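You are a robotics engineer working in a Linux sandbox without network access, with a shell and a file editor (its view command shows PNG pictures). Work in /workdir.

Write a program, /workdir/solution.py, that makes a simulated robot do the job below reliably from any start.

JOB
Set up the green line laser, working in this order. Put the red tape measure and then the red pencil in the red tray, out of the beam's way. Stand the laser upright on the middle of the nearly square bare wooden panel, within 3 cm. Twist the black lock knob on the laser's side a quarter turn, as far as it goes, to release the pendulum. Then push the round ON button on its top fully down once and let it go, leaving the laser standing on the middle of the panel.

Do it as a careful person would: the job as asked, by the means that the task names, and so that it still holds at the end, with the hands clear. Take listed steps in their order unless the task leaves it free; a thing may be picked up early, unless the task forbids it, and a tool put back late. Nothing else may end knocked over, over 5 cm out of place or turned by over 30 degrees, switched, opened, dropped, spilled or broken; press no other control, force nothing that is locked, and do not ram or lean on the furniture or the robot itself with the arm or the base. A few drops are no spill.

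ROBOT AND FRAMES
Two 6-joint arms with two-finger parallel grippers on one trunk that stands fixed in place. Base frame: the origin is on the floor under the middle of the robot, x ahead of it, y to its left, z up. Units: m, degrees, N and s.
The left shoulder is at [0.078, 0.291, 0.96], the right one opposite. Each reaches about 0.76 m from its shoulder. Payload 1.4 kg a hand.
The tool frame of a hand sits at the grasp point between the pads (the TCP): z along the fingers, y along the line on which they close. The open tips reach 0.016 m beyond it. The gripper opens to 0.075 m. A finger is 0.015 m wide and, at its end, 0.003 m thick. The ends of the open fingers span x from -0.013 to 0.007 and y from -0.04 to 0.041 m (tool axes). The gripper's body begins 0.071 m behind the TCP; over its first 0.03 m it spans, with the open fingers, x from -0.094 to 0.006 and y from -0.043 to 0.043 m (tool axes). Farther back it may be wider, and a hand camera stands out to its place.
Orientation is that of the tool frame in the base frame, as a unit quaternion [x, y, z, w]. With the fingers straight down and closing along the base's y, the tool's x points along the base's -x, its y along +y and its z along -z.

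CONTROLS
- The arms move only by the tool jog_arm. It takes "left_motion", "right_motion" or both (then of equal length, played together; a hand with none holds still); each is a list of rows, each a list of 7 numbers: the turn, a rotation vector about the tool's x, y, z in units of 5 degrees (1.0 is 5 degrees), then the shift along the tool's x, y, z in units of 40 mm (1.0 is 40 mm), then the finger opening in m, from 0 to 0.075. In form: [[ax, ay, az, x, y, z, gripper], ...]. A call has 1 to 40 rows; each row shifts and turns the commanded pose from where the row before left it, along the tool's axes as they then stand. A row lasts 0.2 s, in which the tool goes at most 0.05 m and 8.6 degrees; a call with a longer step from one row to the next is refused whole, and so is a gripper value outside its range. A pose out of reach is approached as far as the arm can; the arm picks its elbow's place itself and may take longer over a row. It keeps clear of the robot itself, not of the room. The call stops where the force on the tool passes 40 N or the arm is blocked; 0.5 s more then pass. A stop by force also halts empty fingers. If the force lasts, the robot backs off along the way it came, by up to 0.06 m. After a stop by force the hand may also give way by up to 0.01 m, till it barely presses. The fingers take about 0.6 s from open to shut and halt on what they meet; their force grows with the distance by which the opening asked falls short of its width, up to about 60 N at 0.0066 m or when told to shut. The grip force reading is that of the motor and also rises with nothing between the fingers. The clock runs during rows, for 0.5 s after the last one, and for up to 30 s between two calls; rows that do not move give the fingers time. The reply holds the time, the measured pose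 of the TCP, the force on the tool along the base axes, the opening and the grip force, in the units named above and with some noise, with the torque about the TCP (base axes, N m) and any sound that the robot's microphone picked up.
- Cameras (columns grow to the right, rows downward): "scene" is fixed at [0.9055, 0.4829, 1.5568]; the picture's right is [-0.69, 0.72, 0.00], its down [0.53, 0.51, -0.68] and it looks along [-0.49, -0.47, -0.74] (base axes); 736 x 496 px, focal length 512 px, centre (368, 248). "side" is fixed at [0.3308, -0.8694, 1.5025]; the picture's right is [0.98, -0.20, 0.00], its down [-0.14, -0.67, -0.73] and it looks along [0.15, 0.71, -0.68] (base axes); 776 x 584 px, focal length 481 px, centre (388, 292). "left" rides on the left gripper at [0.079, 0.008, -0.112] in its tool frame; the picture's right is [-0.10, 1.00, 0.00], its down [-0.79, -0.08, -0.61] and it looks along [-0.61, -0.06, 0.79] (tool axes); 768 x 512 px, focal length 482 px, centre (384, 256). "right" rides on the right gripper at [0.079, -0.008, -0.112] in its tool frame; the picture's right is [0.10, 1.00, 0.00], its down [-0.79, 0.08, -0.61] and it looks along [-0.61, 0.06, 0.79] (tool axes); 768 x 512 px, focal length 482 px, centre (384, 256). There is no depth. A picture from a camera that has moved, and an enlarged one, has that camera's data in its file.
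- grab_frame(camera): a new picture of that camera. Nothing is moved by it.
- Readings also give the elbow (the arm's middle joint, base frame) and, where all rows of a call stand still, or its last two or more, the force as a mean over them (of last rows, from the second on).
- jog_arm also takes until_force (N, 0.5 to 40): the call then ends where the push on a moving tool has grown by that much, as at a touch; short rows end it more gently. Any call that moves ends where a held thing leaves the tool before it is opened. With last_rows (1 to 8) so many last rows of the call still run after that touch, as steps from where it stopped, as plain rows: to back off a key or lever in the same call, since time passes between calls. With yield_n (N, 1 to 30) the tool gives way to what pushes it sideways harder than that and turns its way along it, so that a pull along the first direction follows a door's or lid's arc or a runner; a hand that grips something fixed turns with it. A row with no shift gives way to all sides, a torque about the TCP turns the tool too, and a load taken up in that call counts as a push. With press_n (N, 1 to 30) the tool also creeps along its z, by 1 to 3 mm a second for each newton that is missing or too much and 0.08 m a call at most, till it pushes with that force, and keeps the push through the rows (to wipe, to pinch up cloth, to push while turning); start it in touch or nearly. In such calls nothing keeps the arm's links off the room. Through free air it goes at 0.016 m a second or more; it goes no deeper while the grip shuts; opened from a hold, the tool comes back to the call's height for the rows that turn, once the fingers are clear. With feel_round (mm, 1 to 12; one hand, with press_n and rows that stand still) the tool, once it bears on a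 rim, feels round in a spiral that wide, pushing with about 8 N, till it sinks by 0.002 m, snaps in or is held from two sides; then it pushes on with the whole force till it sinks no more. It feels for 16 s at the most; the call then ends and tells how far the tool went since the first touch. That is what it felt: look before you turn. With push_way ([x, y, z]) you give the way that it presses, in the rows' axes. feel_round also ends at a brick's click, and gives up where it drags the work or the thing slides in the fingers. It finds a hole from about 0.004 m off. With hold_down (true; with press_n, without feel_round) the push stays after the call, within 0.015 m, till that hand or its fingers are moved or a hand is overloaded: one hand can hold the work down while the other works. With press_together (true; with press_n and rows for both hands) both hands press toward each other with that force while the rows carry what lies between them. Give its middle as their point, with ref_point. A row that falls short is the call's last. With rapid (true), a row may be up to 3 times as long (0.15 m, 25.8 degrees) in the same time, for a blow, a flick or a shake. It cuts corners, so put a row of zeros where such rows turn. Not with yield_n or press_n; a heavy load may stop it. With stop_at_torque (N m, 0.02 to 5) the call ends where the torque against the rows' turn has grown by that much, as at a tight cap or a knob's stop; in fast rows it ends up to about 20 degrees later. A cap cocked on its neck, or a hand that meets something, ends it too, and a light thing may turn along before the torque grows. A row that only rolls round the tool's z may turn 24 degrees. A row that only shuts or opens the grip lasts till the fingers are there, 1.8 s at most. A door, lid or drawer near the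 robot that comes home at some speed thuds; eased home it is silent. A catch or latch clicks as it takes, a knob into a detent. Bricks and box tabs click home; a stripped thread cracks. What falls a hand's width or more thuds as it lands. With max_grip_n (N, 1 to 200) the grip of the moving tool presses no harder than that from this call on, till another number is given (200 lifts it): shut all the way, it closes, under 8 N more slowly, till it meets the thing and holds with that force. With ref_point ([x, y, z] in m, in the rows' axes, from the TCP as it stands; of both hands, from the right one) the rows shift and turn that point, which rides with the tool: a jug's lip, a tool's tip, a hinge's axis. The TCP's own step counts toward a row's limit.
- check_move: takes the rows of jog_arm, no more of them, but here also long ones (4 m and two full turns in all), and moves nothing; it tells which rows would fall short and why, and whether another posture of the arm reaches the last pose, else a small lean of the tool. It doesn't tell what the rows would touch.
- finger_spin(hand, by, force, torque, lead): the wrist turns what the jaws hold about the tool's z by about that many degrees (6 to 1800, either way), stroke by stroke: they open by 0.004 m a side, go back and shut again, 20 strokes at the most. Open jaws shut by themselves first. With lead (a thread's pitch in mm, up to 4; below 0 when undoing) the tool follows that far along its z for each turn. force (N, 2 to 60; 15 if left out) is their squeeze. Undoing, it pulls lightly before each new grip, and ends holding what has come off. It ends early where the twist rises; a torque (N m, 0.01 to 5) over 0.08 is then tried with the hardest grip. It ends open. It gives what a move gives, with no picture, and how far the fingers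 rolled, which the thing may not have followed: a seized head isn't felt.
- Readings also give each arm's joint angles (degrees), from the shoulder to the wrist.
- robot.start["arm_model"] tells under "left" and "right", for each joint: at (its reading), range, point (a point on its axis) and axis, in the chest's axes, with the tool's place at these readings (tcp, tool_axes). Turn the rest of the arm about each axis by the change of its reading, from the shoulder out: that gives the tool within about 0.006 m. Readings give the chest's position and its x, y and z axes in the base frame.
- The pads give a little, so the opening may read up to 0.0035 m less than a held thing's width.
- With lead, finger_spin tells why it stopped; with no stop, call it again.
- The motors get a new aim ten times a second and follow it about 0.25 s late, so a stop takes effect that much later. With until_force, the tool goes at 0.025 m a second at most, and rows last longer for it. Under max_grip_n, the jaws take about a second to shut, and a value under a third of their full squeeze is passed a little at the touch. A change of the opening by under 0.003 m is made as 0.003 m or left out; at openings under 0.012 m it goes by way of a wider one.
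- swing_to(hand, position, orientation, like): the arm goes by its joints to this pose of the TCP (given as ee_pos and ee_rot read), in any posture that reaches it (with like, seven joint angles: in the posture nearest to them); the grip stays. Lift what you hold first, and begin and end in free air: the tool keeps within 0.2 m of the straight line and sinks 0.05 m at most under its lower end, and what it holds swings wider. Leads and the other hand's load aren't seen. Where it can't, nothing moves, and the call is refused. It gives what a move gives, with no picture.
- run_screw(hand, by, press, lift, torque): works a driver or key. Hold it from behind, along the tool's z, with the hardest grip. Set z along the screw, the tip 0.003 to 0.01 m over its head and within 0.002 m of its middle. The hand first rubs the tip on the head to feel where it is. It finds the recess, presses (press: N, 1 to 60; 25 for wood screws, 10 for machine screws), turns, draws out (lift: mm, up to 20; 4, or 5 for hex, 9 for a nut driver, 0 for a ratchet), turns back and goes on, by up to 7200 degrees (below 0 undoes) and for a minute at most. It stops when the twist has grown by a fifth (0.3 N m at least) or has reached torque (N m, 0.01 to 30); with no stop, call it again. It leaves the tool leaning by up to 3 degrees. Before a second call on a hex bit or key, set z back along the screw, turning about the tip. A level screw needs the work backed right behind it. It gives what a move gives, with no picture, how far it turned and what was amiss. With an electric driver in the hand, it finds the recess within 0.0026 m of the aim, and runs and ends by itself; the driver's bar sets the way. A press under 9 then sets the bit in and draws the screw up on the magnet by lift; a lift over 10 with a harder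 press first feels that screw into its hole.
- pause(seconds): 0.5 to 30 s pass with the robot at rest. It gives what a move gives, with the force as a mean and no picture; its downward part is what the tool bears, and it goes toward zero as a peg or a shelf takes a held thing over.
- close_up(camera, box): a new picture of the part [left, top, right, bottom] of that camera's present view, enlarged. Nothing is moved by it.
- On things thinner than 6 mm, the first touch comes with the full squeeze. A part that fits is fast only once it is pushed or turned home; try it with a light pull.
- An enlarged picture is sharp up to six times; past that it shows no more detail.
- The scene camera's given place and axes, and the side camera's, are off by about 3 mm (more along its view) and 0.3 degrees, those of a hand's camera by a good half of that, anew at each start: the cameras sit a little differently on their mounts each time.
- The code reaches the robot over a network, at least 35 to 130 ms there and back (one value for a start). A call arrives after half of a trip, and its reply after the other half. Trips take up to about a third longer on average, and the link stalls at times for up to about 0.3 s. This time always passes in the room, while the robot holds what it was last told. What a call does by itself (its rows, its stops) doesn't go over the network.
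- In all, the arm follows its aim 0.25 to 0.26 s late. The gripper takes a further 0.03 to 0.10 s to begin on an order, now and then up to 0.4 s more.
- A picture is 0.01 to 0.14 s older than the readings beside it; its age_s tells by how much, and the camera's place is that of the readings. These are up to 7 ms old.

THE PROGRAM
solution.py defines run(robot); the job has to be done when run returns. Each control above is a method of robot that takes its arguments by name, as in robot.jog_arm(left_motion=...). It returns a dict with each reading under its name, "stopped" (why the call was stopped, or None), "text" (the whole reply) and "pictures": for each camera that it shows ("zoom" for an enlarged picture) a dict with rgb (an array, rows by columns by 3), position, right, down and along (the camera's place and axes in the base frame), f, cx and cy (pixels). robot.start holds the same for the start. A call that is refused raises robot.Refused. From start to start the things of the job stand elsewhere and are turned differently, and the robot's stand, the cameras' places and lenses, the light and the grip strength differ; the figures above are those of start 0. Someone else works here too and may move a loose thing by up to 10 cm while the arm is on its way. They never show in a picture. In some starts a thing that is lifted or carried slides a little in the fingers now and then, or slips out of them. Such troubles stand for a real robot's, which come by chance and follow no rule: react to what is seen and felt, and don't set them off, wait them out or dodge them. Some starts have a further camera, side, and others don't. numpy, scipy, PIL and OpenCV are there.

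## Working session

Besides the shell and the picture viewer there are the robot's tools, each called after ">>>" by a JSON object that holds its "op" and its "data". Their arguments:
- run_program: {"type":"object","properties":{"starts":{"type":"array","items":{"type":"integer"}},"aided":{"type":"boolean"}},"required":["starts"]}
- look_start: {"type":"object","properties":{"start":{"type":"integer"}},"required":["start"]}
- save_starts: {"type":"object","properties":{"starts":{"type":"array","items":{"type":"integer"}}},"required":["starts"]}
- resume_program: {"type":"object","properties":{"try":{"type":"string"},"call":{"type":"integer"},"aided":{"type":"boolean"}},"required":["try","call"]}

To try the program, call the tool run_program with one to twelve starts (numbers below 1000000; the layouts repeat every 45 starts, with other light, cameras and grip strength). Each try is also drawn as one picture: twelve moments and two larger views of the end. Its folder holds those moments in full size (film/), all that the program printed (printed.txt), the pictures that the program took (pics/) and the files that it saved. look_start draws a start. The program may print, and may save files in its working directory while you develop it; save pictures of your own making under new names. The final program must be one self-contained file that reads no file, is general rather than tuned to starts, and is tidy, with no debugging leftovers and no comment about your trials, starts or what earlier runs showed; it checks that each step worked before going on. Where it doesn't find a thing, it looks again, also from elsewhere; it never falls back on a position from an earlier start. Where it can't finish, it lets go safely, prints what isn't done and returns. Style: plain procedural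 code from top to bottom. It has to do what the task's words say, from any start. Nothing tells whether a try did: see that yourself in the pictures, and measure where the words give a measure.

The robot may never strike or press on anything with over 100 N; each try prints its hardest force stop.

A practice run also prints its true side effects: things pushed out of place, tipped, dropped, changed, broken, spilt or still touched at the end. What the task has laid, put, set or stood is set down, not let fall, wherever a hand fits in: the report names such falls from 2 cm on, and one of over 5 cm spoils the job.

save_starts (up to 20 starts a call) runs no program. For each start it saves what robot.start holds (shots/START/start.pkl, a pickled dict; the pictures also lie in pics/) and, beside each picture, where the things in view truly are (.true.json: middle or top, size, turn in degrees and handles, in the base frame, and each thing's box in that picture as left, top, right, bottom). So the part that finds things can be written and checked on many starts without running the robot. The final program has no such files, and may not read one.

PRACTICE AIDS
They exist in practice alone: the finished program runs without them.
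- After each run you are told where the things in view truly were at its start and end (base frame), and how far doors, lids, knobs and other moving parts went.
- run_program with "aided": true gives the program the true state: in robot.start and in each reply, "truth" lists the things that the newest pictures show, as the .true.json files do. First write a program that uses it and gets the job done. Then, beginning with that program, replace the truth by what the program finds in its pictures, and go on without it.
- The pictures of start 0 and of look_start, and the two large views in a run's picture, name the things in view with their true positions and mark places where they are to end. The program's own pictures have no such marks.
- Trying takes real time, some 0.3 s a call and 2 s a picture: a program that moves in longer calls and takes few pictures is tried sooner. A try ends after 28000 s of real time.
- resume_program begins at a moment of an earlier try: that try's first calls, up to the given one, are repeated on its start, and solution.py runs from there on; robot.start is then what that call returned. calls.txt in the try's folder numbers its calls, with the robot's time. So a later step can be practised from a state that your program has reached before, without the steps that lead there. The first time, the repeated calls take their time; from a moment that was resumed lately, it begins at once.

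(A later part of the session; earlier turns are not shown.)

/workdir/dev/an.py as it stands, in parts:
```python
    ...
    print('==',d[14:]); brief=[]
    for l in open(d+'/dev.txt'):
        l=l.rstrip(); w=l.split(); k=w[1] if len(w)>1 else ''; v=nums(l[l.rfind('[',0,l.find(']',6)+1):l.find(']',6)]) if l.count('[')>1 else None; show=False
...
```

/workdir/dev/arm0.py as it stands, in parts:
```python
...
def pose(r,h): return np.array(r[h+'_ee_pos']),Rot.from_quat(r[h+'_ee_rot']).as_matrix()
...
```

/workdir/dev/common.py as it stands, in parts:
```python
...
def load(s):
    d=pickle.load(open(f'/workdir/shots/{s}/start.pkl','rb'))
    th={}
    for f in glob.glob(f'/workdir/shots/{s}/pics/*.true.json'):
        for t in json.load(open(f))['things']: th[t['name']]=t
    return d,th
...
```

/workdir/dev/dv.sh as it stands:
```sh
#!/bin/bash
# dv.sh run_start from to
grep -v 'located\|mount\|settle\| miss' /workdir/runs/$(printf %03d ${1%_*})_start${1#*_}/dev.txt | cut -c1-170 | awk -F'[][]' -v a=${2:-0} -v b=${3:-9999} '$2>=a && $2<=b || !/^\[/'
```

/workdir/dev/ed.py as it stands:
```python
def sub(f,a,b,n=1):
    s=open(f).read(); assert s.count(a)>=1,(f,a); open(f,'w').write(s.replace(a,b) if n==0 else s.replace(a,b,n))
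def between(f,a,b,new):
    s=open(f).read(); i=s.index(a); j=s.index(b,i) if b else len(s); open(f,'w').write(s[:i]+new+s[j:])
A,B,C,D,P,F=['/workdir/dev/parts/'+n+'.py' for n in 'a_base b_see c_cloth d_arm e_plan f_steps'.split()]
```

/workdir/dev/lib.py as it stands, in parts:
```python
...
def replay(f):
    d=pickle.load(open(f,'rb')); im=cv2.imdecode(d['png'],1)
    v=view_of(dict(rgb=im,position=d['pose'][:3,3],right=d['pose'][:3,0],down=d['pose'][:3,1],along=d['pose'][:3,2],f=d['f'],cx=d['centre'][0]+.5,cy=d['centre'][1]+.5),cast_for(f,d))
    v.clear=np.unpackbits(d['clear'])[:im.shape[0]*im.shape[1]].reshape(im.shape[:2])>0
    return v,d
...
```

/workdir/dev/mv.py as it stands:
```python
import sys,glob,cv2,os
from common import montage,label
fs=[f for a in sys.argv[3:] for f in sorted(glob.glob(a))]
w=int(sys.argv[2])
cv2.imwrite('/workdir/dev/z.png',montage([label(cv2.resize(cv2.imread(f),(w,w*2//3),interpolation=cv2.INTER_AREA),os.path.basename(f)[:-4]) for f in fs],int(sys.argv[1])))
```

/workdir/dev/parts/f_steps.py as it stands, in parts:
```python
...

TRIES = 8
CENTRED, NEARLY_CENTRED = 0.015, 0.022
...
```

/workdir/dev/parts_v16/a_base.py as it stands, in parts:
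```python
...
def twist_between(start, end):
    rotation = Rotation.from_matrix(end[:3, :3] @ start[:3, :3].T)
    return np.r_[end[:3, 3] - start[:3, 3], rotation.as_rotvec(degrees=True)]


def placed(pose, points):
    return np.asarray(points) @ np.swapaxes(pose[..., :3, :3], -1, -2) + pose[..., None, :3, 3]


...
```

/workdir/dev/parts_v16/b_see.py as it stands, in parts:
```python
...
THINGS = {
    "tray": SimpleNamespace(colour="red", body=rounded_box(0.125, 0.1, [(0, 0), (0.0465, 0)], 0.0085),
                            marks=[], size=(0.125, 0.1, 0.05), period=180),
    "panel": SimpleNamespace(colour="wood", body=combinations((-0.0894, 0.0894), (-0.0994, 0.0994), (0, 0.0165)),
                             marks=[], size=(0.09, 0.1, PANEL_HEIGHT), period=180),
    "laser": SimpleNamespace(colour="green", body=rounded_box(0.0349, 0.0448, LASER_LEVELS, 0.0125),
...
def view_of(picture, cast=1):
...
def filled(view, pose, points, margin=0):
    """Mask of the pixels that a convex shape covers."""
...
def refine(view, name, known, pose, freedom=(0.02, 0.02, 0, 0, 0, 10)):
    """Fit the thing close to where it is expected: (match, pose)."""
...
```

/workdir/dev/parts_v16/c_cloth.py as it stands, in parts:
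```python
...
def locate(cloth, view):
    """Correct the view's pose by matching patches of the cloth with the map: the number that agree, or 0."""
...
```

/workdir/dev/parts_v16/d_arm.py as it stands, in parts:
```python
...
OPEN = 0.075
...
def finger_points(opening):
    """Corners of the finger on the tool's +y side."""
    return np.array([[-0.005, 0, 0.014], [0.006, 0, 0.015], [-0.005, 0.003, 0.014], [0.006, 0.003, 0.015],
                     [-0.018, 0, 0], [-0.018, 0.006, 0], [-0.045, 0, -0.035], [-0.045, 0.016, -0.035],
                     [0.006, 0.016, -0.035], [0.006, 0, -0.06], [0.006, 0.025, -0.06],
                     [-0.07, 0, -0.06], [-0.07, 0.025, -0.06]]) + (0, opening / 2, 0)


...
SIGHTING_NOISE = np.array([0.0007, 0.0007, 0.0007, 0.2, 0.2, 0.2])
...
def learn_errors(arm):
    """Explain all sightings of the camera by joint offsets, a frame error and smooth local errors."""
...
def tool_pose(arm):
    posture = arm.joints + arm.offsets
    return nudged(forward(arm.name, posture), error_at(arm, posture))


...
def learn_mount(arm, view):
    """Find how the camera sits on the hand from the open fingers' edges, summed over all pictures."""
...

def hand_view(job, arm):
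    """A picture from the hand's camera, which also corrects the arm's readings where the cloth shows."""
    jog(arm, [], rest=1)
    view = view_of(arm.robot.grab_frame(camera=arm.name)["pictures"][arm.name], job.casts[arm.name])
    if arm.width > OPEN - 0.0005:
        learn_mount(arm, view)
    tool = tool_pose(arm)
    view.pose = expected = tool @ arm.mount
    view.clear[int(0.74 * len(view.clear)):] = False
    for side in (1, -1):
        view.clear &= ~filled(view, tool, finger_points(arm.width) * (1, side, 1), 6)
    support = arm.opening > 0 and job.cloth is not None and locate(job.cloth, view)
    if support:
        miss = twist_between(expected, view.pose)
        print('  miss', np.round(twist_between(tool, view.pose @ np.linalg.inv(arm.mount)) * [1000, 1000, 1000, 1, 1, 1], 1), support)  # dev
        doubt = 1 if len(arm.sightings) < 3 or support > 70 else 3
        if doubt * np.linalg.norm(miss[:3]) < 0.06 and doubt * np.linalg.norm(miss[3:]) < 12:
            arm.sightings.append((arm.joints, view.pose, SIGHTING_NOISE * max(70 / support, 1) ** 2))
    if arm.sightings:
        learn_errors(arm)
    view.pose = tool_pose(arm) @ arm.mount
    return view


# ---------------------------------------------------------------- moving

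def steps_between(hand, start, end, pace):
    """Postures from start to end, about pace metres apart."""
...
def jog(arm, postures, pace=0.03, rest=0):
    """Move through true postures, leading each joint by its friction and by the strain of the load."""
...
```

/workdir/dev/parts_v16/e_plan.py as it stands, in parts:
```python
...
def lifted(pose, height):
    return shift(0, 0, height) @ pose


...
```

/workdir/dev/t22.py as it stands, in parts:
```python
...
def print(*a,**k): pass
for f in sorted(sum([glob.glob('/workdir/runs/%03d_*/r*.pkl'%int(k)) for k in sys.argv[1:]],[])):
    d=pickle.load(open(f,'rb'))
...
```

```bash
cd /workdir/dev && python an.py 27; for s in 179 153 166; do echo == $s; ./dv.sh 27_$s | grep -e hold -e STOP -e "plan laser" -e "width laser" -e BLOCKED -e down -e LEAN; done
```

```text
== 027_start141
   [87] miss [-2. 4.5 -1.3 0.2 0. -0.1] 35
   [108] STOP stopped in row 8 (left hand): the held thing left the tool; the commanded pose is now the measured one False [-1.1, 0.0, -0.3] [ -6. 47. 73
   [113] confirm laser f2162 0.29 [ -4.7 1.1 -69.8 -3.2] [0.5545 0.1856] 0.7197 -167.2
   tar0.7/0.4 per1.7/0.8 r1.00 c287 lal1.2/1.1 c223 lal0.6/0.5 c1 twl0.0 -45 45 c2 prr2.2 pT/-3.3 p1/-3.6 c2
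== 027_start153
   [53] STOP stopped in row 8 (right hand): the held thing left the tool; the commanded pose is now the measured one False [-0.3, -0.1, -0.2] [ 14. 43. 9
   [57] confirm tape f482 0.58 [ -9.5 -1.3 -46.9 -79.1] [ 0.5178 -0.1979] 0.7212 -83.6
   [98] width pencil 0.0108 [-5.8 -1.8 -0.3]
   [126] hold 0.63 [ -1.9 -15.8 9.7 -11.8 2.1 0.6] 0.0698
   [139] STOP None True [-6.1, 3.4, -4.0] [-23. 64. 51. 83. 1. -4.]
   [139] failure noted
   [146] STOP None True [-5.5, 3.4, 0.3] [-24. 56. 56. 87. 6. -22.]
   [149] confirm laser f3134 0.85 [-11.6 14.6 -16.2 0. ] [0.3941 0.2022] 0.7233 -136.0
   [163] hold 0.74 [ -1.8 2.9 -35.8 -0.9 -2. 0.5] 0.0698
   [184] hold 0.76 [ -4.1 2.4 -31.3 -1.2 -0.8 0.8] 0.0698
   [220] hold 0.64 [ 2.2 1.6 -6.6 1.6 -2. 0.1] 0.0698
   tar0.6/0.1 tar0.6/0.1 per0.6/0.3 r1.00 c304 lal2.0/0.5 c167 lal1.2/0.3 c178 lal1.2/0.3 c188 lal1.2/0.3 c6 twr0.5 -45 45 c7 prl0.3 pT/-3.5 p1/-3.7 c7
== 027_start166
   [16] confirm pencil f634 0.7 [ 0.7 0.8 0. -0.1] [ 0.4881 -0.1492] 0.72 -3.9
   [115] hold 0.47 [ -1.4 -1.5 -50.3 -0.6 -0.2 -1.2] 0.0694
   [139] hold 0.77 [-2.2 -1.7 -3.3 -1.6 2.4 -0.4] 0.0697
   [152] hold 0.45 [ 0.8 -3.1 -2.8 -2.7 0.7 2.1] 0.0697
   [184] hold 0.92 [ -8.5 0.7 -28.1 2.2 2.5 -1.2] 0.071
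   [209] hold 0.99 [ 0.2 1.4 3.8 1.1 -0.4 -0.1] 0.0697
   side tar1.2/0.7 per0.5/0.3 r1.00 c290 lal3.9/0.6 c197 lal3.3/0.2 c4 lar1.0/0.7 c10 lar0.9/0.5 c5 twr0.2 -45 46 c5 prl1.0 pT/-3.7 p1/-4.1 c5
== 027_start179
   [80] width pencil 0.0105 [-4.4 3.3 -0.6]
   tar0.7/0.2 per0.6/0.3 r1.00 c249 lal0.4/0.1 c2 twl0.1 -45 45 c3 prl1.0 pT/-3.3 p1/-3.6 c3
== 179
[59] down [ 3.4 -0.2  3.2 -0.3 -0.6 -0. ] [-8.1, 1.7, 2.7] 0.0675
[86] down [ 2.3 -0.3  1.9 -0.3 -0.5  0.3] [-3.2, 0.2, 6.5] 0.0105
[95] plan laser left 0.4 0.1 -50 [0.527 0.045 0.738]
[106] width laser 0.0698 [-3.3 -0.7 -1.5]
[109] hold 0.57 [-1.6 -0.2 -2.4  0.7 -0.4 -0.1] 0.0698
[113] hold 0.53 [ 0.1 -0.1  0.1 -0.  -0.1 -0.1] 0.0698
[116] hold 0.5 [-0.1  0.  -0.3 -0.   0.2  0.1] 0.0698
[119] hold 0.5 [-0.   0.1  0.1  0.  -0.   0.1] 0.0698
[122] hold 0.51 [ 0.  -0.2  0.3 -0.1 -0.2 -0.2] 0.0698
[126] down [-1.9  0.1  3.5  0.  -0.  -0.2] [-6.7, 4.5, 0.1] 0.0698
== 153
[53]   STOP stopped in row 8 (right hand): the held thing left the tool; the commanded pose is now the measured one False [-0.3, -0.1, -0.2] [ 14.  43.  94.  12. -10. -16
[77] down [ 3.  -0.5  2.2 -0.4 -0.7  0.2] [-3.2, 0.4, 5.0] 0.0673
[103] down [-0.8  0.7  2.5  0.1  0.  -0.2] [-2.4, 0.6, 6.0] 0.0108
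[112] plan laser left 2.0 0.5 140 [0.435 0.04  0.738]
[123] width laser 0.0698 [-0.2  0.2  0.2]
[126] hold 0.63 [ -1.9 -15.8   9.7 -11.8   2.1   0.6] 0.0698
[131] hold 0.64 [-0.1 -0.1 -0.3 -0.   0.  -0. ] 0.0698
[135] hold 0.62 [ 0.3  0.5  0.3  0.3 -0.2 -0. ] 0.0698
[138] hold 0.68 [ 0.2 -1.3 -1.5 -0.6 -0.3  0.1] 0.0698
[139]   STOP None True [-6.1, 3.4, -4.0] [-23.  64.  51.  83.   1.  -4.]
[146]   STOP None True [-5.5, 3.4, 0.3] [-24.  56.  56.  87.   6. -22.]
[149] plan laser left 1.2 0.3 83 [0.435 0.04  0.738]
[160] width laser 0.0698 [-1.9  0.4 -0.7]
[163] hold 0.74 [ -1.8   2.9 -35.8  -0.9  -2.    0.5] 0.0698
[170] plan laser left 1.2 0.3 83 [0.435 0.04  0.738]
[181] width laser 0.0698 [-1.6 -0.1  0.7]
[184] hold 0.76 [ -4.1   2.4 -31.3  -1.2  -0.8   0.8] 0.0698
[191] plan laser left 1.2 0.3 82 [0.435 0.04  0.738]
[204] width laser 0.0698 [ 1.3 -0.8 -0.2]
[207] hold 0.62 [ 1.8 -1.6 -0.2 -0.3 -0.5 -0.2] 0.0698
[211] hold 0.63 [ 0.  -0.1 -0.1  0.   0.  -0. ] 0.0698
[214] hold 0.64 [-0.  0. -0.  0.  0. -0.] 0.0698
[217] hold 0.56 [ 0.1 -0.  -0.  -0.  -0.   0.1] 0.0698
[220] hold 0.64 [ 2.2  1.6 -6.6  1.6 -2.   0.1] 0.0698
[225] down [ 1.2 -0.4  5.5  0.3 -0.1  0.2] [2.7, -2.0, 2.0] 0.0698
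== 166
[60] down [ 3.  -0.5  1.9 -0.2 -0.5 -0. ] [-2.1, 0.6, 1.6] 0.0689
[88] down [ 0.4 -0.3  0.7 -0.  -0.3 -0.3] [-2.9, -0.3, 5.1] 0.0109
[97] plan laser left 3.9 0.6 -165 [0.52  0.019 0.738]
[108] width laser 0.0697 [-0.9  0.6 -0.7]
[111] hold 0.86 [-1.1 -0.2 -0.5  0.5  0.   1.8] 0.0697
[115] hold 0.47 [ -1.4  -1.5 -50.3  -0.6  -0.2  -1.2] 0.0694
[123] plan laser left 3.3 0.2 -124 [0.52  0.019 0.738]
[136] width laser 0.0697 [-1.1 -0.2 -0.6]
[139] hold 0.77 [-2.2 -1.7 -3.3 -1.6  2.4 -0.4] 0.0697
[143] hold 0.87 [-0.7 -1.  -0.  -0.3  0.1 -0.3] 0.0697
[146] hold 0.89 [-1.5 -0.7 -1.4 -0.7  1.9 -0.2] 0.0697
[149] hold 0.74 [-1.1 -0.2 -0.9  0.3  1.1 -0.8] 0.0697
[152] hold 0.45 [ 0.8 -3.1 -2.8 -2.7  0.7  2.1] 0.0697
[158] down [ 0.5  0.   2.8 -0.   0.   0.3] [0.4, -0.1, 0.1] 0.0697
[164] plan laser right 1.0 0.7 -54 [0.52  0.019 0.738]
[176] width laser 0.0697 [ 0.   0.3 -0.2]
[179] hold 0.98 [ 0.1  3.2  0.9  1.7 -0.2  0.4] 0.0697
[184] hold 0.92 [ -8.5   0.7 -28.1   2.2   2.5  -1.2] 0.071
[192] plan laser right 0.9 0.5 -50 [0.52  0.019 0.738]
[206] width laser 0.0697 [1.9 1.  2. ]
[209] hold 0.99 [ 0.2  1.4  3.8  1.1 -0.4 -0.1] 0.0697
[214] hold 0.98 [-0.1  0.1 -0.1  0.   0.1  0.1] 0.0697
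[220] down [ 2.7  1.5  2.7  0.4 -0.6  0.1] [-4.1, -3.4, -0.7] 0.0697
```

```bash
cd /workdir/dev && export OMP_NUM_THREADS=1 && ls ../runs/027_start153/v12[0-9]* ../runs/027_start153/v207*; python mv.py 3 500 "../runs/027_start153/v118*" "../runs/027_start153/v12[0-9]*" "../runs/027_start153/v131*" "../runs/027_start153/v207*"
```

```text
../runs/027_start153/v121_30_laser.jpg
../runs/027_start153/v126_31_laser.jpg
../runs/027_start153/v126_32_laser.jpg
../runs/027_start153/v126_33_laser.jpg
../runs/027_start153/v207_66_laser.jpg
../runs/027_start153/v207_67_laser.jpg
../runs/027_start153/v207_68_laser.jpg
```

View /workdir/dev/z.png

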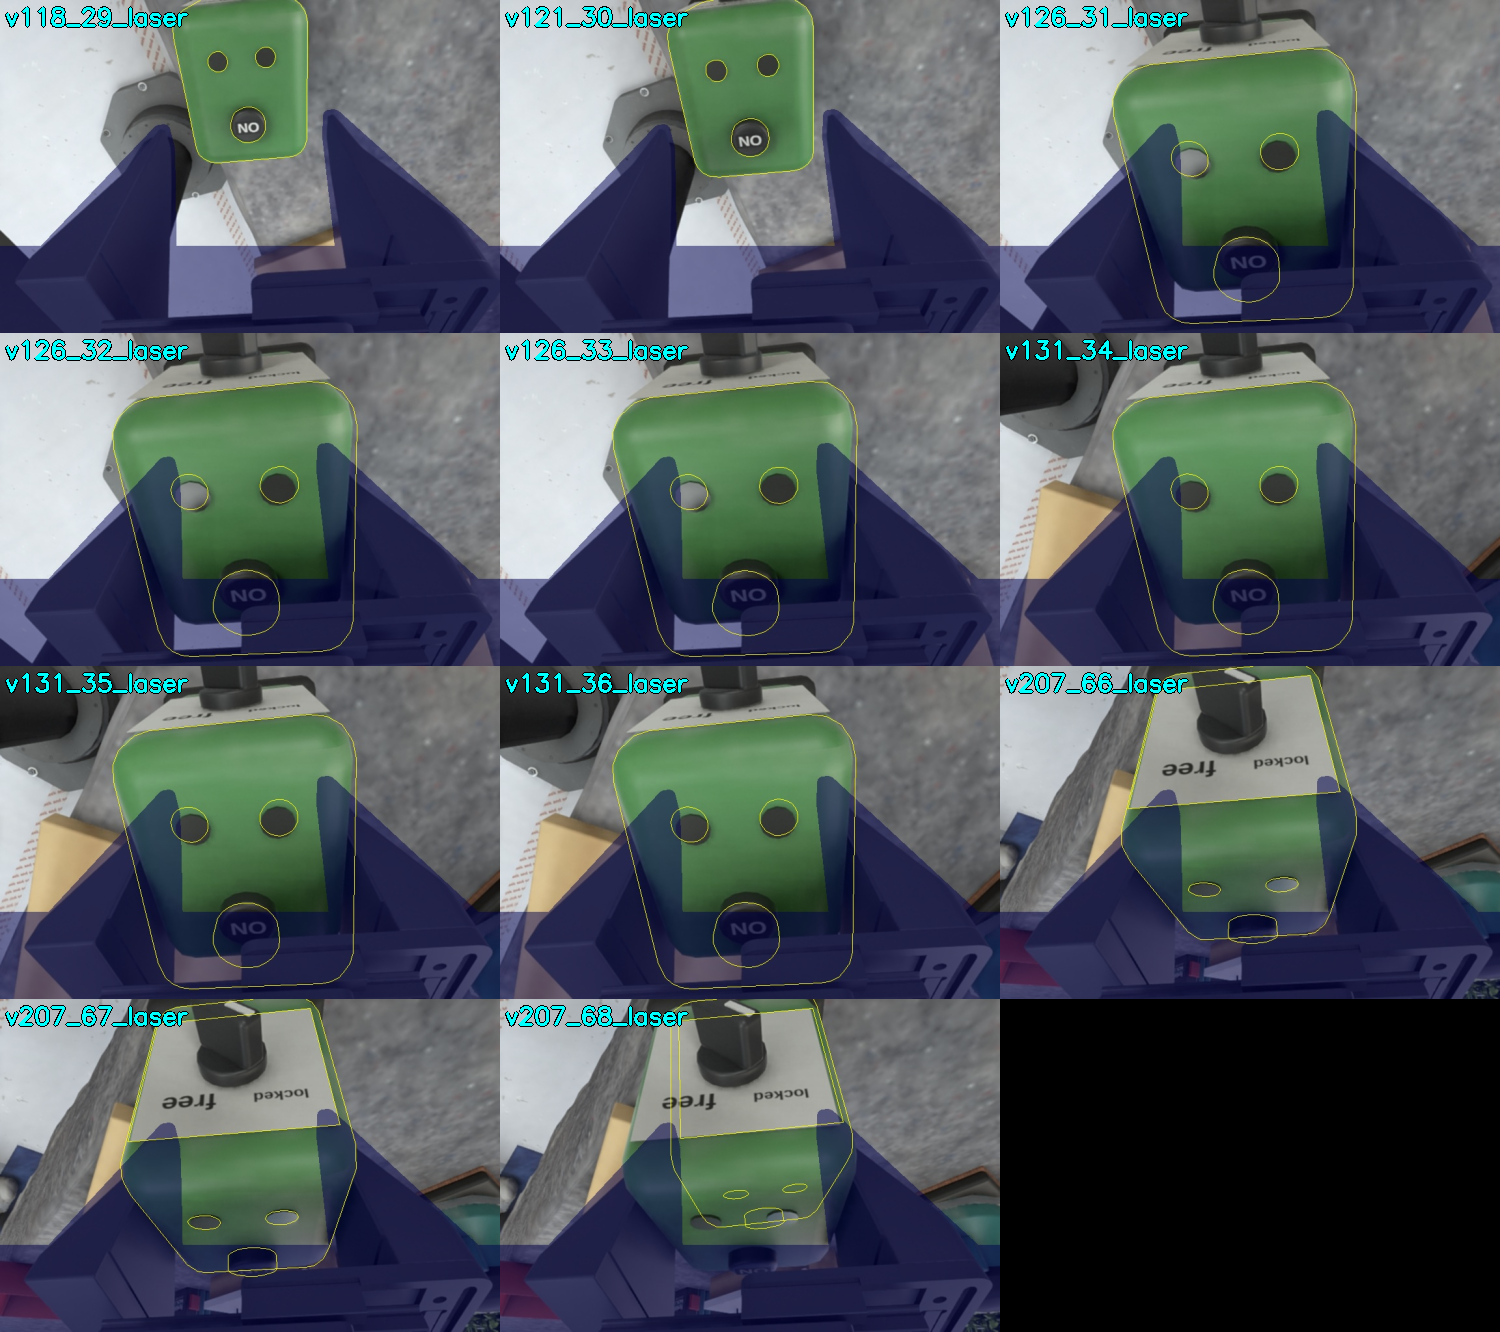

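```bash
cd /workdir/dev && export OMP_NUM_THREADS=1 && cat > t23.py <<'E'
from lib import *
import builtins
mode=sys.argv[1]
TH=float(sys.argv[2])
def visible_parts(view, name, pose):
    eye = placed(np.linalg.inv(pose), [view.pose[:3, 3]])[0]
    facing = [points for points, normal in THINGS[name].marks if (eye - points[0]) @ normal > TH * np.linalg.norm(eye)]
    return [THINGS[name].body] + facing
import __main__
rows=[]
for dr in sorted(sum([glob.glob('/workdir/runs/%03d_*'%int(k)) for k in sys.argv[3:]],[])):
    T=open(dr+'/dev.txt').read().split('\n'); first=[];w=False
    for l in T:
        s=l.split()
        if s[1:3]==['width','laser']: w=True
        elif w and s[1:2]==['hold']: first.append(int(s[0][1:-1])); w=False
    for c in first:
        f=sorted(glob.glob(dr+'/r%03d_*.pkl'%c),key=lambda f:int(f[:-4].split('_')[-1]))[0]
        v,d=replay(f)
        if mode=='open': v.clear[:int(.74*len(v.clear))]=True
        e=d['prior']
        fits=[refine(v,'laser',d['known'],lifted(e,-s),(0.002,0.01,0.015,8,1.5,1.5)) for s in (0,.015,.035)]
        m,P=max(fits,key=lambda fit: fit[0]-4*np.linalg.norm((fit[1]-e)[:3,3]))
        t=(twist_between(e,P)*[1000,1000,1000,1,1,1]); t0=(twist_between(e,d['out'][1])*[1000,1000,1000,1,1,1])
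        rows.append((m,np.linalg.norm(t[:3]),np.linalg.norm(t[3:])))
        if m<.6 or rows[-1][1]>4.5 or rows[-1][2]>3: builtins.print(f[14:],'%.2f'%m,t.round(1),'was %.2f'%d['out'][0],t0.round(1),flush=True)
a=np.array(rows); builtins.print(mode,TH,len(a),np.median(a,0).round(2),np.quantile(a,.1,axis=0).round(2),np.quantile(a,.9,axis=0).round(2))
E
(python t23.py open 0.15 24 25 26 27 > o1.txt &  python t23.py open 0.05 24 25 26 27 > o2.txt; wait; python t23.py masked 0.15 24 25 26 27 > o3.txt & python t23.py masked 0.05 24 25 26 27 > o4.txt; wait); tail -n 30 o1.txt o2.txt o3.txt o4.txt | cut -c1-150
```

```text
==> o1.txt <==
024_start153/r150_42.pkl 0.56 [-0.6  0.6 -1.9 -0.   0.1 -0. ] was 0.50 [-0.7  0.5 -1.2 -0.3 -0.2 -0.2]
024_start157/r142_51.pkl 0.77 [ 1.4  0.3 -4.3  0.9 -2.8 -0.8] was 0.70 [ 1.   0.5 -4.7  1.  -2.4 -0.4]
024_start99/r177_50.pkl 0.86 [  0.8   2.3 -10.9   2.5  -1.3  -0.3] was 0.76 [  0.9   2.3 -10.9   2.5  -1.4  -0.4]
025_start170/r143_39.pkl 0.58 [ 1.2 -2.6  1.1 -2.  -0.9 -1.6] was 0.59 [ 1.3 -2.2  0.6 -1.4 -0.7 -1.3]
027_start153/r163_50.pkl 0.72 [ -1.7   2.9 -35.8  -0.9  -2.    0.4] was 0.73 [ -1.8   2.7 -35.8  -1.   -2.    0.4]
027_start153/r184_58.pkl 0.75 [ -4.2   2.3 -31.2  -1.2  -0.7   0.8] was 0.70 [ -4.2   2.2 -31.3  -1.3  -0.7   0.7]
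open 0.15 40 [0.78 2.15 0.74] [0.63 0.73 0.29] [0.96 4.36 2.07]

==> o2.txt <==
024_start153/r150_42.pkl 0.56 [-0.6  0.6 -1.9 -0.   0.1 -0. ] was 0.50 [-0.7  0.5 -1.2 -0.3 -0.2 -0.2]
024_start157/r142_51.pkl 0.77 [ 1.4  0.3 -4.3  0.9 -2.8 -0.8] was 0.70 [ 1.   0.5 -4.7  1.  -2.4 -0.4]
024_start99/r177_50.pkl 0.86 [  0.8   2.3 -10.9   2.5  -1.3  -0.3] was 0.76 [  0.9   2.3 -10.9   2.5  -1.4  -0.4]
025_start170/r143_39.pkl 0.58 [ 1.2 -2.6  1.1 -2.  -0.9 -1.6] was 0.59 [ 1.3 -2.2  0.6 -1.4 -0.7 -1.3]
027_start153/r163_50.pkl 0.72 [ -1.7   2.9 -35.8  -0.9  -2.    0.4] was 0.73 [ -1.8   2.7 -35.8  -1.   -2.    0.4]
027_start153/r184_58.pkl 0.75 [ -4.2   2.3 -31.2  -1.2  -0.7   0.8] was 0.70 [ -4.2   2.2 -31.3  -1.3  -0.7   0.7]
open 0.05 40 [0.78 2.15 0.74] [0.63 0.73 0.29] [0.96 4.36 2.07]

==> o3.txt <==
024_start153/r119_29.pkl 0.65 [ -0.2 -13.4   9.1 -11.1   1.2   0.8] was 0.65 [ -0.2 -13.4   9.1 -11.1   1.2   0.8]
024_start153/r150_42.pkl 0.50 [-0.6  0.5 -1.3 -0.2 -0.2 -0.2] was 0.50 [-0.7  0.5 -1.2 -0.3 -0.2 -0.2]
024_start157/r142_51.pkl 0.76 [ 0.9  0.4 -4.8  0.9 -2.3 -0.4] was 0.70 [ 1.   0.5 -4.7  1.  -2.4 -0.4]
024_start99/r140_35.pkl 0.97 [ 2.3  1.6  1.6  2.  -2.3 -0.4] was 0.96 [ 2.3  1.5  1.5  1.9 -2.2 -0.5]
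024_start99/r177_50.pkl 0.88 [  0.8   2.2 -11.1   2.3  -1.3  -0.3] was 0.76 [  0.9   2.3 -10.9   2.5  -1.4  -0.4]
025_start163/r128_29.pkl 0.55 [ 0.3  0.2  0.6  0.6 -0.2 -0. ] was 0.55 [ 0.1  0.1  0.4  0.5 -0.1  0.2]
025_start165/r111_25.pkl 0.57 [ 0.4 -0.9  0.4 -0.5 -0.5 -0.8] was 0.57 [ 0.4 -0.9  0.4 -0.5 -0.5 -0.8]
025_start170/r108_24.pkl 0.58 [-0.6 -0.8 -0.9  0.   0.3 -2.2] was 0.58 [-1.  -0.8 -1.2  0.1  0.7 -2.4]
025_start170/r143_39.pkl 0.59 [ 1.3 -2.2  0.6 -1.4 -0.7 -1.3] was 0.59 [ 1.3 -2.2  0.6 -1.4 -0.7 -1.3]
027_start153/r126_31.pkl 0.63 [ -1.9 -15.8   9.7 -11.8   2.1   0.6] was 0.63 [ -1.9 -15.8   9.7 -11.8   2.1   0.6]
027_start153/r163_50.pkl 0.74 [ -1.8   2.9 -35.8  -0.9  -2.    0.5] was 0.73 [ -1.8   2.7 -35.8  -1.   -2.    0.4]
027_start153/r184_58.pkl 0.76 [ -4.1   2.4 -31.3  -1.2  -0.8   0.8] was 0.70 [ -4.2   2.2 -31.3  -1.3  -0.7   0.7]
027_start179/r109_24.pkl 0.57 [-1.6 -0.2 -2.4  0.7 -0.4 -0.1] was 0.57 [-1.7 -0.2 -2.4  0.6 -0.3 -0.1]
masked 0.15 40 [0.76 2.23 0.78] [0.58 1.03 0.32] [ 0.98 11.85  2.71]

==> o4.txt <==
024_start153/r119_29.pkl 0.65 [ -0.2 -13.4   9.1 -11.1   1.2   0.8] was 0.65 [ -0.2 -13.4   9.1 -11.1   1.2   0.8]
024_start153/r150_42.pkl 0.50 [-0.6  0.5 -1.3 -0.2 -0.2 -0.2] was 0.50 [-0.7  0.5 -1.2 -0.3 -0.2 -0.2]
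024_start157/r142_51.pkl 0.76 [ 0.9  0.4 -4.8  0.9 -2.3 -0.4] was 0.70 [ 1.   0.5 -4.7  1.  -2.4 -0.4]
024_start99/r140_35.pkl 0.97 [ 2.3  1.6  1.6  2.  -2.3 -0.4] was 0.96 [ 2.3  1.5  1.5  1.9 -2.2 -0.5]
024_start99/r177_50.pkl 0.88 [  0.8   2.2 -11.1   2.3  -1.3  -0.3] was 0.76 [  0.9   2.3 -10.9   2.5  -1.4  -0.4]
025_start163/r128_29.pkl 0.55 [ 0.3  0.2  0.6  0.6 -0.2 -0. ] was 0.55 [ 0.1  0.1  0.4  0.5 -0.1  0.2]
025_start165/r111_25.pkl 0.57 [ 0.4 -0.9  0.4 -0.5 -0.5 -0.8] was 0.57 [ 0.4 -0.9  0.4 -0.5 -0.5 -0.8]
025_start170/r108_24.pkl 0.58 [-0.6 -0.8 -0.9  0.   0.3 -2.2] was 0.58 [-1.  -0.8 -1.2  0.1  0.7 -2.4]
025_start170/r143_39.pkl 0.59 [ 1.3 -2.2  0.6 -1.4 -0.7 -1.3] was 0.59 [ 1.3 -2.2  0.6 -1.4 -0.7 -1.3]
027_start153/r126_31.pkl 0.63 [ -1.9 -15.8   9.7 -11.8   2.1   0.6] was 0.63 [ -1.9 -15.8   9.7 -11.8   2.1   0.6]
027_start153/r163_50.pkl 0.74 [ -1.8   2.9 -35.8  -0.9  -2.    0.5] was 0.73 [ -1.8   2.7 -35.8  -1.   -2.    0.4]
027_start153/r184_58.pkl 0.76 [ -4.1   2.4 -31.3  -1.2  -0.8   0.8] was 0.70 [ -4.2   2.2 -31.3  -1.3  -0.7   0.7]
027_start179/r109_24.pkl 0.57 [-1.6 -0.2 -2.4  0.7 -0.4 -0.1] was 0.57 [-1.7 -0.2 -2.4  0.6 -0.3 -0.1]
masked 0.05 40 [0.76 2.23 0.78] [0.58 1.03 0.32] [ 0.98 11.85  2.71]
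```

```bash
cd /workdir/dev && export OMP_NUM_THREADS=1 && python - <<'E'
from ed import *
between(D,'def hand_view(','\n\n# ---------------------------------------------------------------- moving','''def hand_view(job, arm):
    """A picture from the hand's camera. With the fingers apart, the cloth in it also corrects the arm's readings."""
    jog(arm, [], rest=1)
    view = view_of(arm.robot.grab_frame(camera=arm.name)["pictures"][arm.name], job.casts[arm.name])
    if arm.width > OPEN - 0.0005:
        learn_mount(arm, view)
    tool = tool_pose(arm)
    view.pose = expected = tool @ arm.mount
    view.clear[int(0.74 * len(view.clear)):] = False
    if arm.opening == 0:
        return view
    for side in (1, -1):
        view.clear &= ~filled(view, tool, finger_points(arm.width) * (1, side, 1), 6)
    support = job.cloth is not None and locate(job.cloth, view)
    if support:
        miss = twist_between(expected, view.pose)
        print('  miss', np.round(twist_between(tool, view.pose @ np.linalg.inv(arm.mount)) * [1000, 1000, 1000, 1, 1, 1], 1), support)  # dev
        doubt = 1 if len(arm.sightings) < 3 or support > 70 else 3
        if doubt * np.linalg.norm(miss[:3]) < 0.06 and doubt * np.linalg.norm(miss[3:]) < 12:
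            arm.sightings.append((arm.joints, view.pose, SIGHTING_NOISE * max(70 / support, 1) ** 2))
    if arm.sightings:
        learn_errors(arm)
    view.pose = tool_pose(arm) @ arm.mount
    return view
''')
sub(F,'TRIES = 8','TRIES = 12')
E
grep -v 'located\|mount' ../runs/024_start156/dev.txt | awk -F'[][]' '$2>=128 && $2<=185' | cut -c1-160; ls ../runs/024_start156/v1[3-7]*
```

```text
[128]    settle [-1.1  1.2  0.2] [-0.11 -0.26  0.51 -0.25  0.    0.3 ]
[130] down [-0.7  1.1  2.9  0.4  0.3 -0.3] [-3.4, 2.6, 0.1] 0.0698
[131] relaxed [-1.9  1.1  2.3  0.2  0.3 -0.4] [-2.0, 0.9, 1.2]
[135] confirm panel f1737 0.76 [-0. -0.  0.  0.] [0.4761 0.0358] 0.7216 83.9
[136] confirm laser f2685 0.88 [ 1.2  1.6 -1.1 -0.4] [0.4752 0.0388] 0.7392 -120.8
[136] off centre 0.0031
[136] twist left 6 0.5941856420475556
[139]   miss [ 0.4  0.9  0.2  0.2  0.3 -0.1] 104
[139] confirm laser f482 0.67 [-2.   0.3 -1.2  0.2] [0.4732 0.0391] 0.7381 -120.6
[142]   miss [0.4 1.4 0.1 0.1 0.  0. ] 100
[142] confirm laser f482 0.64 [ 0.4 -0.7 -0.2  0.1] [0.4736 0.0384] 0.7379 -120.5
[145]   miss [ 0.1  0.3  0.   0.1 -0.   0.1] 98
[145] confirm laser f482 0.62 [ 0.1 -0.1  0.  -0. ] [0.4738 0.0383] 0.738 -120.5
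[146]    settle [-2.8 -1.   1.6] [ 0.23 -0.11  0.24  0.64 -0.2  -0.65]
[146] fin -45
[147]    settle [ 1.9  1.1 -1.6] [-0.24  0.15 -0.43 -0.03  0.19  0.42]
[148] width fin 0.0 [ 1.8  1.4 -1.1]
[149] pinch failed [ 1.6  1.5 -1.2]
[151] failure noted
[153] confirm panel f1737 0.76 [-0.  0.  0. -0.] [0.4761 0.0358] 0.7218 83.9
[154] confirm laser f2694 0.88 [ 1.4  0.2  1.2 -0.1] [0.4751 0.0386] 0.7392 -120.7
[154] off centre 0.0029
[154] twist left 7 0.9156193712023177
[157]   miss [-0.1 -0.3  0.2 -0.   0.1  0. ] 80
[157] confirm laser f482 0.62 [-1.5  0.4 -1.5  0.2] [0.4736 0.039 ] 0.7377 -120.4
[160]   miss [0.7 0.8 0.1 0.  0.3 0. ] 74
[160] confirm laser f482 0.65 [ 0.2 -0.7  0.2  0. ] [0.4739 0.0383] 0.7379 -120.4
[163]   miss [-1.   1.1  0.9  0.2  0.1  0.1] 69
[163] confirm laser f482 0.65 [-0.4  0.3  0.5  0.1] [0.4735 0.0386] 0.7384 -120.3
[164]    settle [-3.7 -0.   1.6] [ 0.09 -0.25  0.51  0.44 -0.15  0.01]
[165]    settle [ 2.8 -0.1 -1.5] [-0.07  0.27 -0.6   0.04  0.04 -0.17]
[165] fin -45
[166]    settle [-0.8 -0.5  1. ] [ 0.15 -0.08  0.59 -0.85 -0.09  0.09]
[167] width fin 0.0077 [-0.9 -0.3  1.1]
[169] turned [-3.4 -2.2  3.2 -0.2  0.2 -0.6] 0.0077 [-6.0, 3.8, 6.0] [-0.31, 0.25, -0.29]
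[175] confirm laser f482 0.62 [-3.7  0.1  0.5 -1.2] [0.4698 0.0387] 0.7389 -121.6
[175] fin 45
[177] confirm panel f1737 0.76 [ 0.1  0.1  0.  -0. ] [0.4762 0.0359] 0.7217 83.9
[178] confirm laser f2708 0.88 [ 3.   2.4  0.1 -0.1] [0.4729 0.0411] 0.7389 -121.6
[178] off centre 0.0062
[178] press left 90 15 0.5874465815971761
[181]   miss [-0.5 -0.2 -2.2  0.4 -0.2  0.1] 144
[181] confirm laser f482 1.0 [-1.4 -0.7 -0.7  0.1] [0.4714 0.0404] 0.7382 -121.6
[184]   miss [-1.2 -0.9  1.   0.3 -0.1 -0.1] 108
[184] confirm laser f482 0.99 [ 0.7  0.5 -0.7  0.3] [0.4721 0.0409] 0.7376 -121.3
../runs/024_start156/v135_45_panel.jpg
../runs/024_start156/v136_46_laser.jpg
../runs/024_start156/v139_47_laser.jpg
../runs/024_start156/v142_48_laser.jpg
../runs/024_start156/v145_49_laser.jpg
../runs/024_start156/v153_50_panel.jpg
../runs/024_start156/v154_51_laser.jpg
../runs/024_start156/v157_52_laser.jpg
../runs/024_start156/v160_53_laser.jpg
../runs/024_start156/v163_54_laser.jpg
../runs/024_start156/v175_55_laser.jpg
../runs/024_start156/v177_56_panel.jpg
../runs/024_start156/v178_57_laser.jpg
```

```bash
cd /workdir/dev && export OMP_NUM_THREADS=1 && cat t9.py; python mv.py 2 760 "../runs/024_start156/v14[25]*" "../runs/024_start156/v163*" "../runs/024_start156/v175*"; python - <<'E'
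import pickle
for r,a,b in (('024_start156',144,151),('024_start156',164,171)):
    L=pickle.load(open('/workdir/runs/%s/log.pkl'%r,'rb'))
    for i in range(a,b):
        n,kw,rr=L[i]
        h='left' if 'left_motion' in kw else 'right'
        print(r,i,n,len(kw.get(h+'_motion',[])),rr.get('time_s'),rr.get(h+'_ee_pos'),rr.get(h+'_grip_width'),rr.get(h+'_gripper_force'),rr.get(h+'_wrist_force'),rr.get(h+'_moment'),rr.get('stopped'),rr.get('heard'))
E
grep -h "width fin" ../runs/0{15,16,22,24,25,26,27}_*/dev.txt | awk '{print $4}' | sort | uniq -c
```

```text
from lib import *
ims=[]
for a in sys.argv[2:]:
    k,r=a.split(':'); f=glob.glob(rundir(k)+'/r%03d*.pkl'%int(r))[0]
    v,d=replay(f); name=d['name']; pose=d['prior']
    m,P=refine(v,name,d['known'],pose,*d['args'])
    allowed = outside_tray(v, name, d['known'])
    around = filled(v, pose, THINGS[name].body, 0.012 / pixel_size(v, pose)) & allowed
    area = (filled(v, pose, THINGS[name].body) & allowed & v.clear).sum()
    mask = colour_mask(v, THINGS[name].colour, around, area) & allowed
    c=placed(P,THINGS[name].body).mean(0); R=float(sys.argv[1])
    ims.append(label(crop(v,c,R,380,[(P,p,(255,255,0)) for p in visible_parts(v,name,P)]),f'{a} {m:.2f}'))
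    v.rgb=np.dstack([mask]*3).astype(np.float32)*0.6+0.2*v.rgb
    ims.append(crop(v,c,R,380,[(P,p,(255,255,0)) for p in visible_parts(v,name,P)]))
save('z.png',montage(ims,4))
024_start156 144 jog_arm 1 189.3 [0.4047, 0.0933, 0.8134] 0.075 0.0 [-2.1, 1.1, 2.1] [-0.02, 0.01, -0.06] None None
024_start156 145 grab_frame 0 None None None None None None None None
024_start156 146 jog_arm 4 191.9 [0.4059, 0.0929, 0.8134] 0.0259 0.0 [-2.5, 1.5, 0.9] [-0.04, 0.0, -0.03] None None
024_start156 147 jog_arm 4 193.4 [0.4064, 0.0795, 0.7992] 0.0259 0.1 [-4.7, 2.2, 1.6] [-0.05, 0.01, -0.06] None None
024_start156 148 jog_arm 4 195.0 [0.4068, 0.0793, 0.7987] 0.0 39.1 [-2.3, 1.0, 1.2] [0.02, 0.03, -0.03] None None
024_start156 149 jog_arm 4 196.7 [0.4069, 0.0794, 0.7988] 0.026 0.0 [-3.1, -0.2, 1.8] [0.01, 0.0, 0.0] None None
024_start156 150 jog_arm 1 197.6 [0.4072, 0.0794, 0.799] 0.026 0.1 [-0.2, 0.6, 1.6] [0.0, 0.04, -0.02] None None
024_start156 164 jog_arm 4 216.5 [0.4113, 0.0891, 0.8122] 0.0263 0.1 [-2.6, 0.8, 1.3] [0.01, -0.03, -0.01] None None
024_start156 165 jog_arm 1 217.4 [0.4046, 0.0913, 0.8108] 0.0263 0.1 [4.2, -1.5, -4.6] [0.05, -0.06, 0.03] None None
024_start156 166 jog_arm 4 218.9 [0.4153, 0.0717, 0.7998] 0.0263 0.1 [-4.0, 0.5, 2.3] [0.0, 0.03, -0.07] None None
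024_start156 167 jog_arm 4 220.5 [0.4155, 0.0718, 0.7997] 0.0077 50.7 [-2.9, 2.1, 3.0] [0.01, -0.07, 0.04] None None
024_start156 168 jog_arm 40 229.2 [0.4103, 0.0689, 0.8048] 0.0077 51.1 [-4.3, 5.3, 3.8] [-0.02, 0.23, -0.02] None None
024_start156 169 jog_arm 17 233.2 [0.4064, 0.0627, 0.8071] 0.0077 50.9 [-6.0, 3.8, 6.0] [-0.31, 0.25, -0.29] None None
024_start156 170 jog_arm 4 234.9 [0.4074, 0.0649, 0.8056] 0.0298 0.0 [-2.9, 2.4, 3.7] [0.03, 0.08, 0.04] None None
      1 0.0
      6 0.0074
     13 0.0075
     18 0.0076
      6 0.0077
      1 0.0078
```

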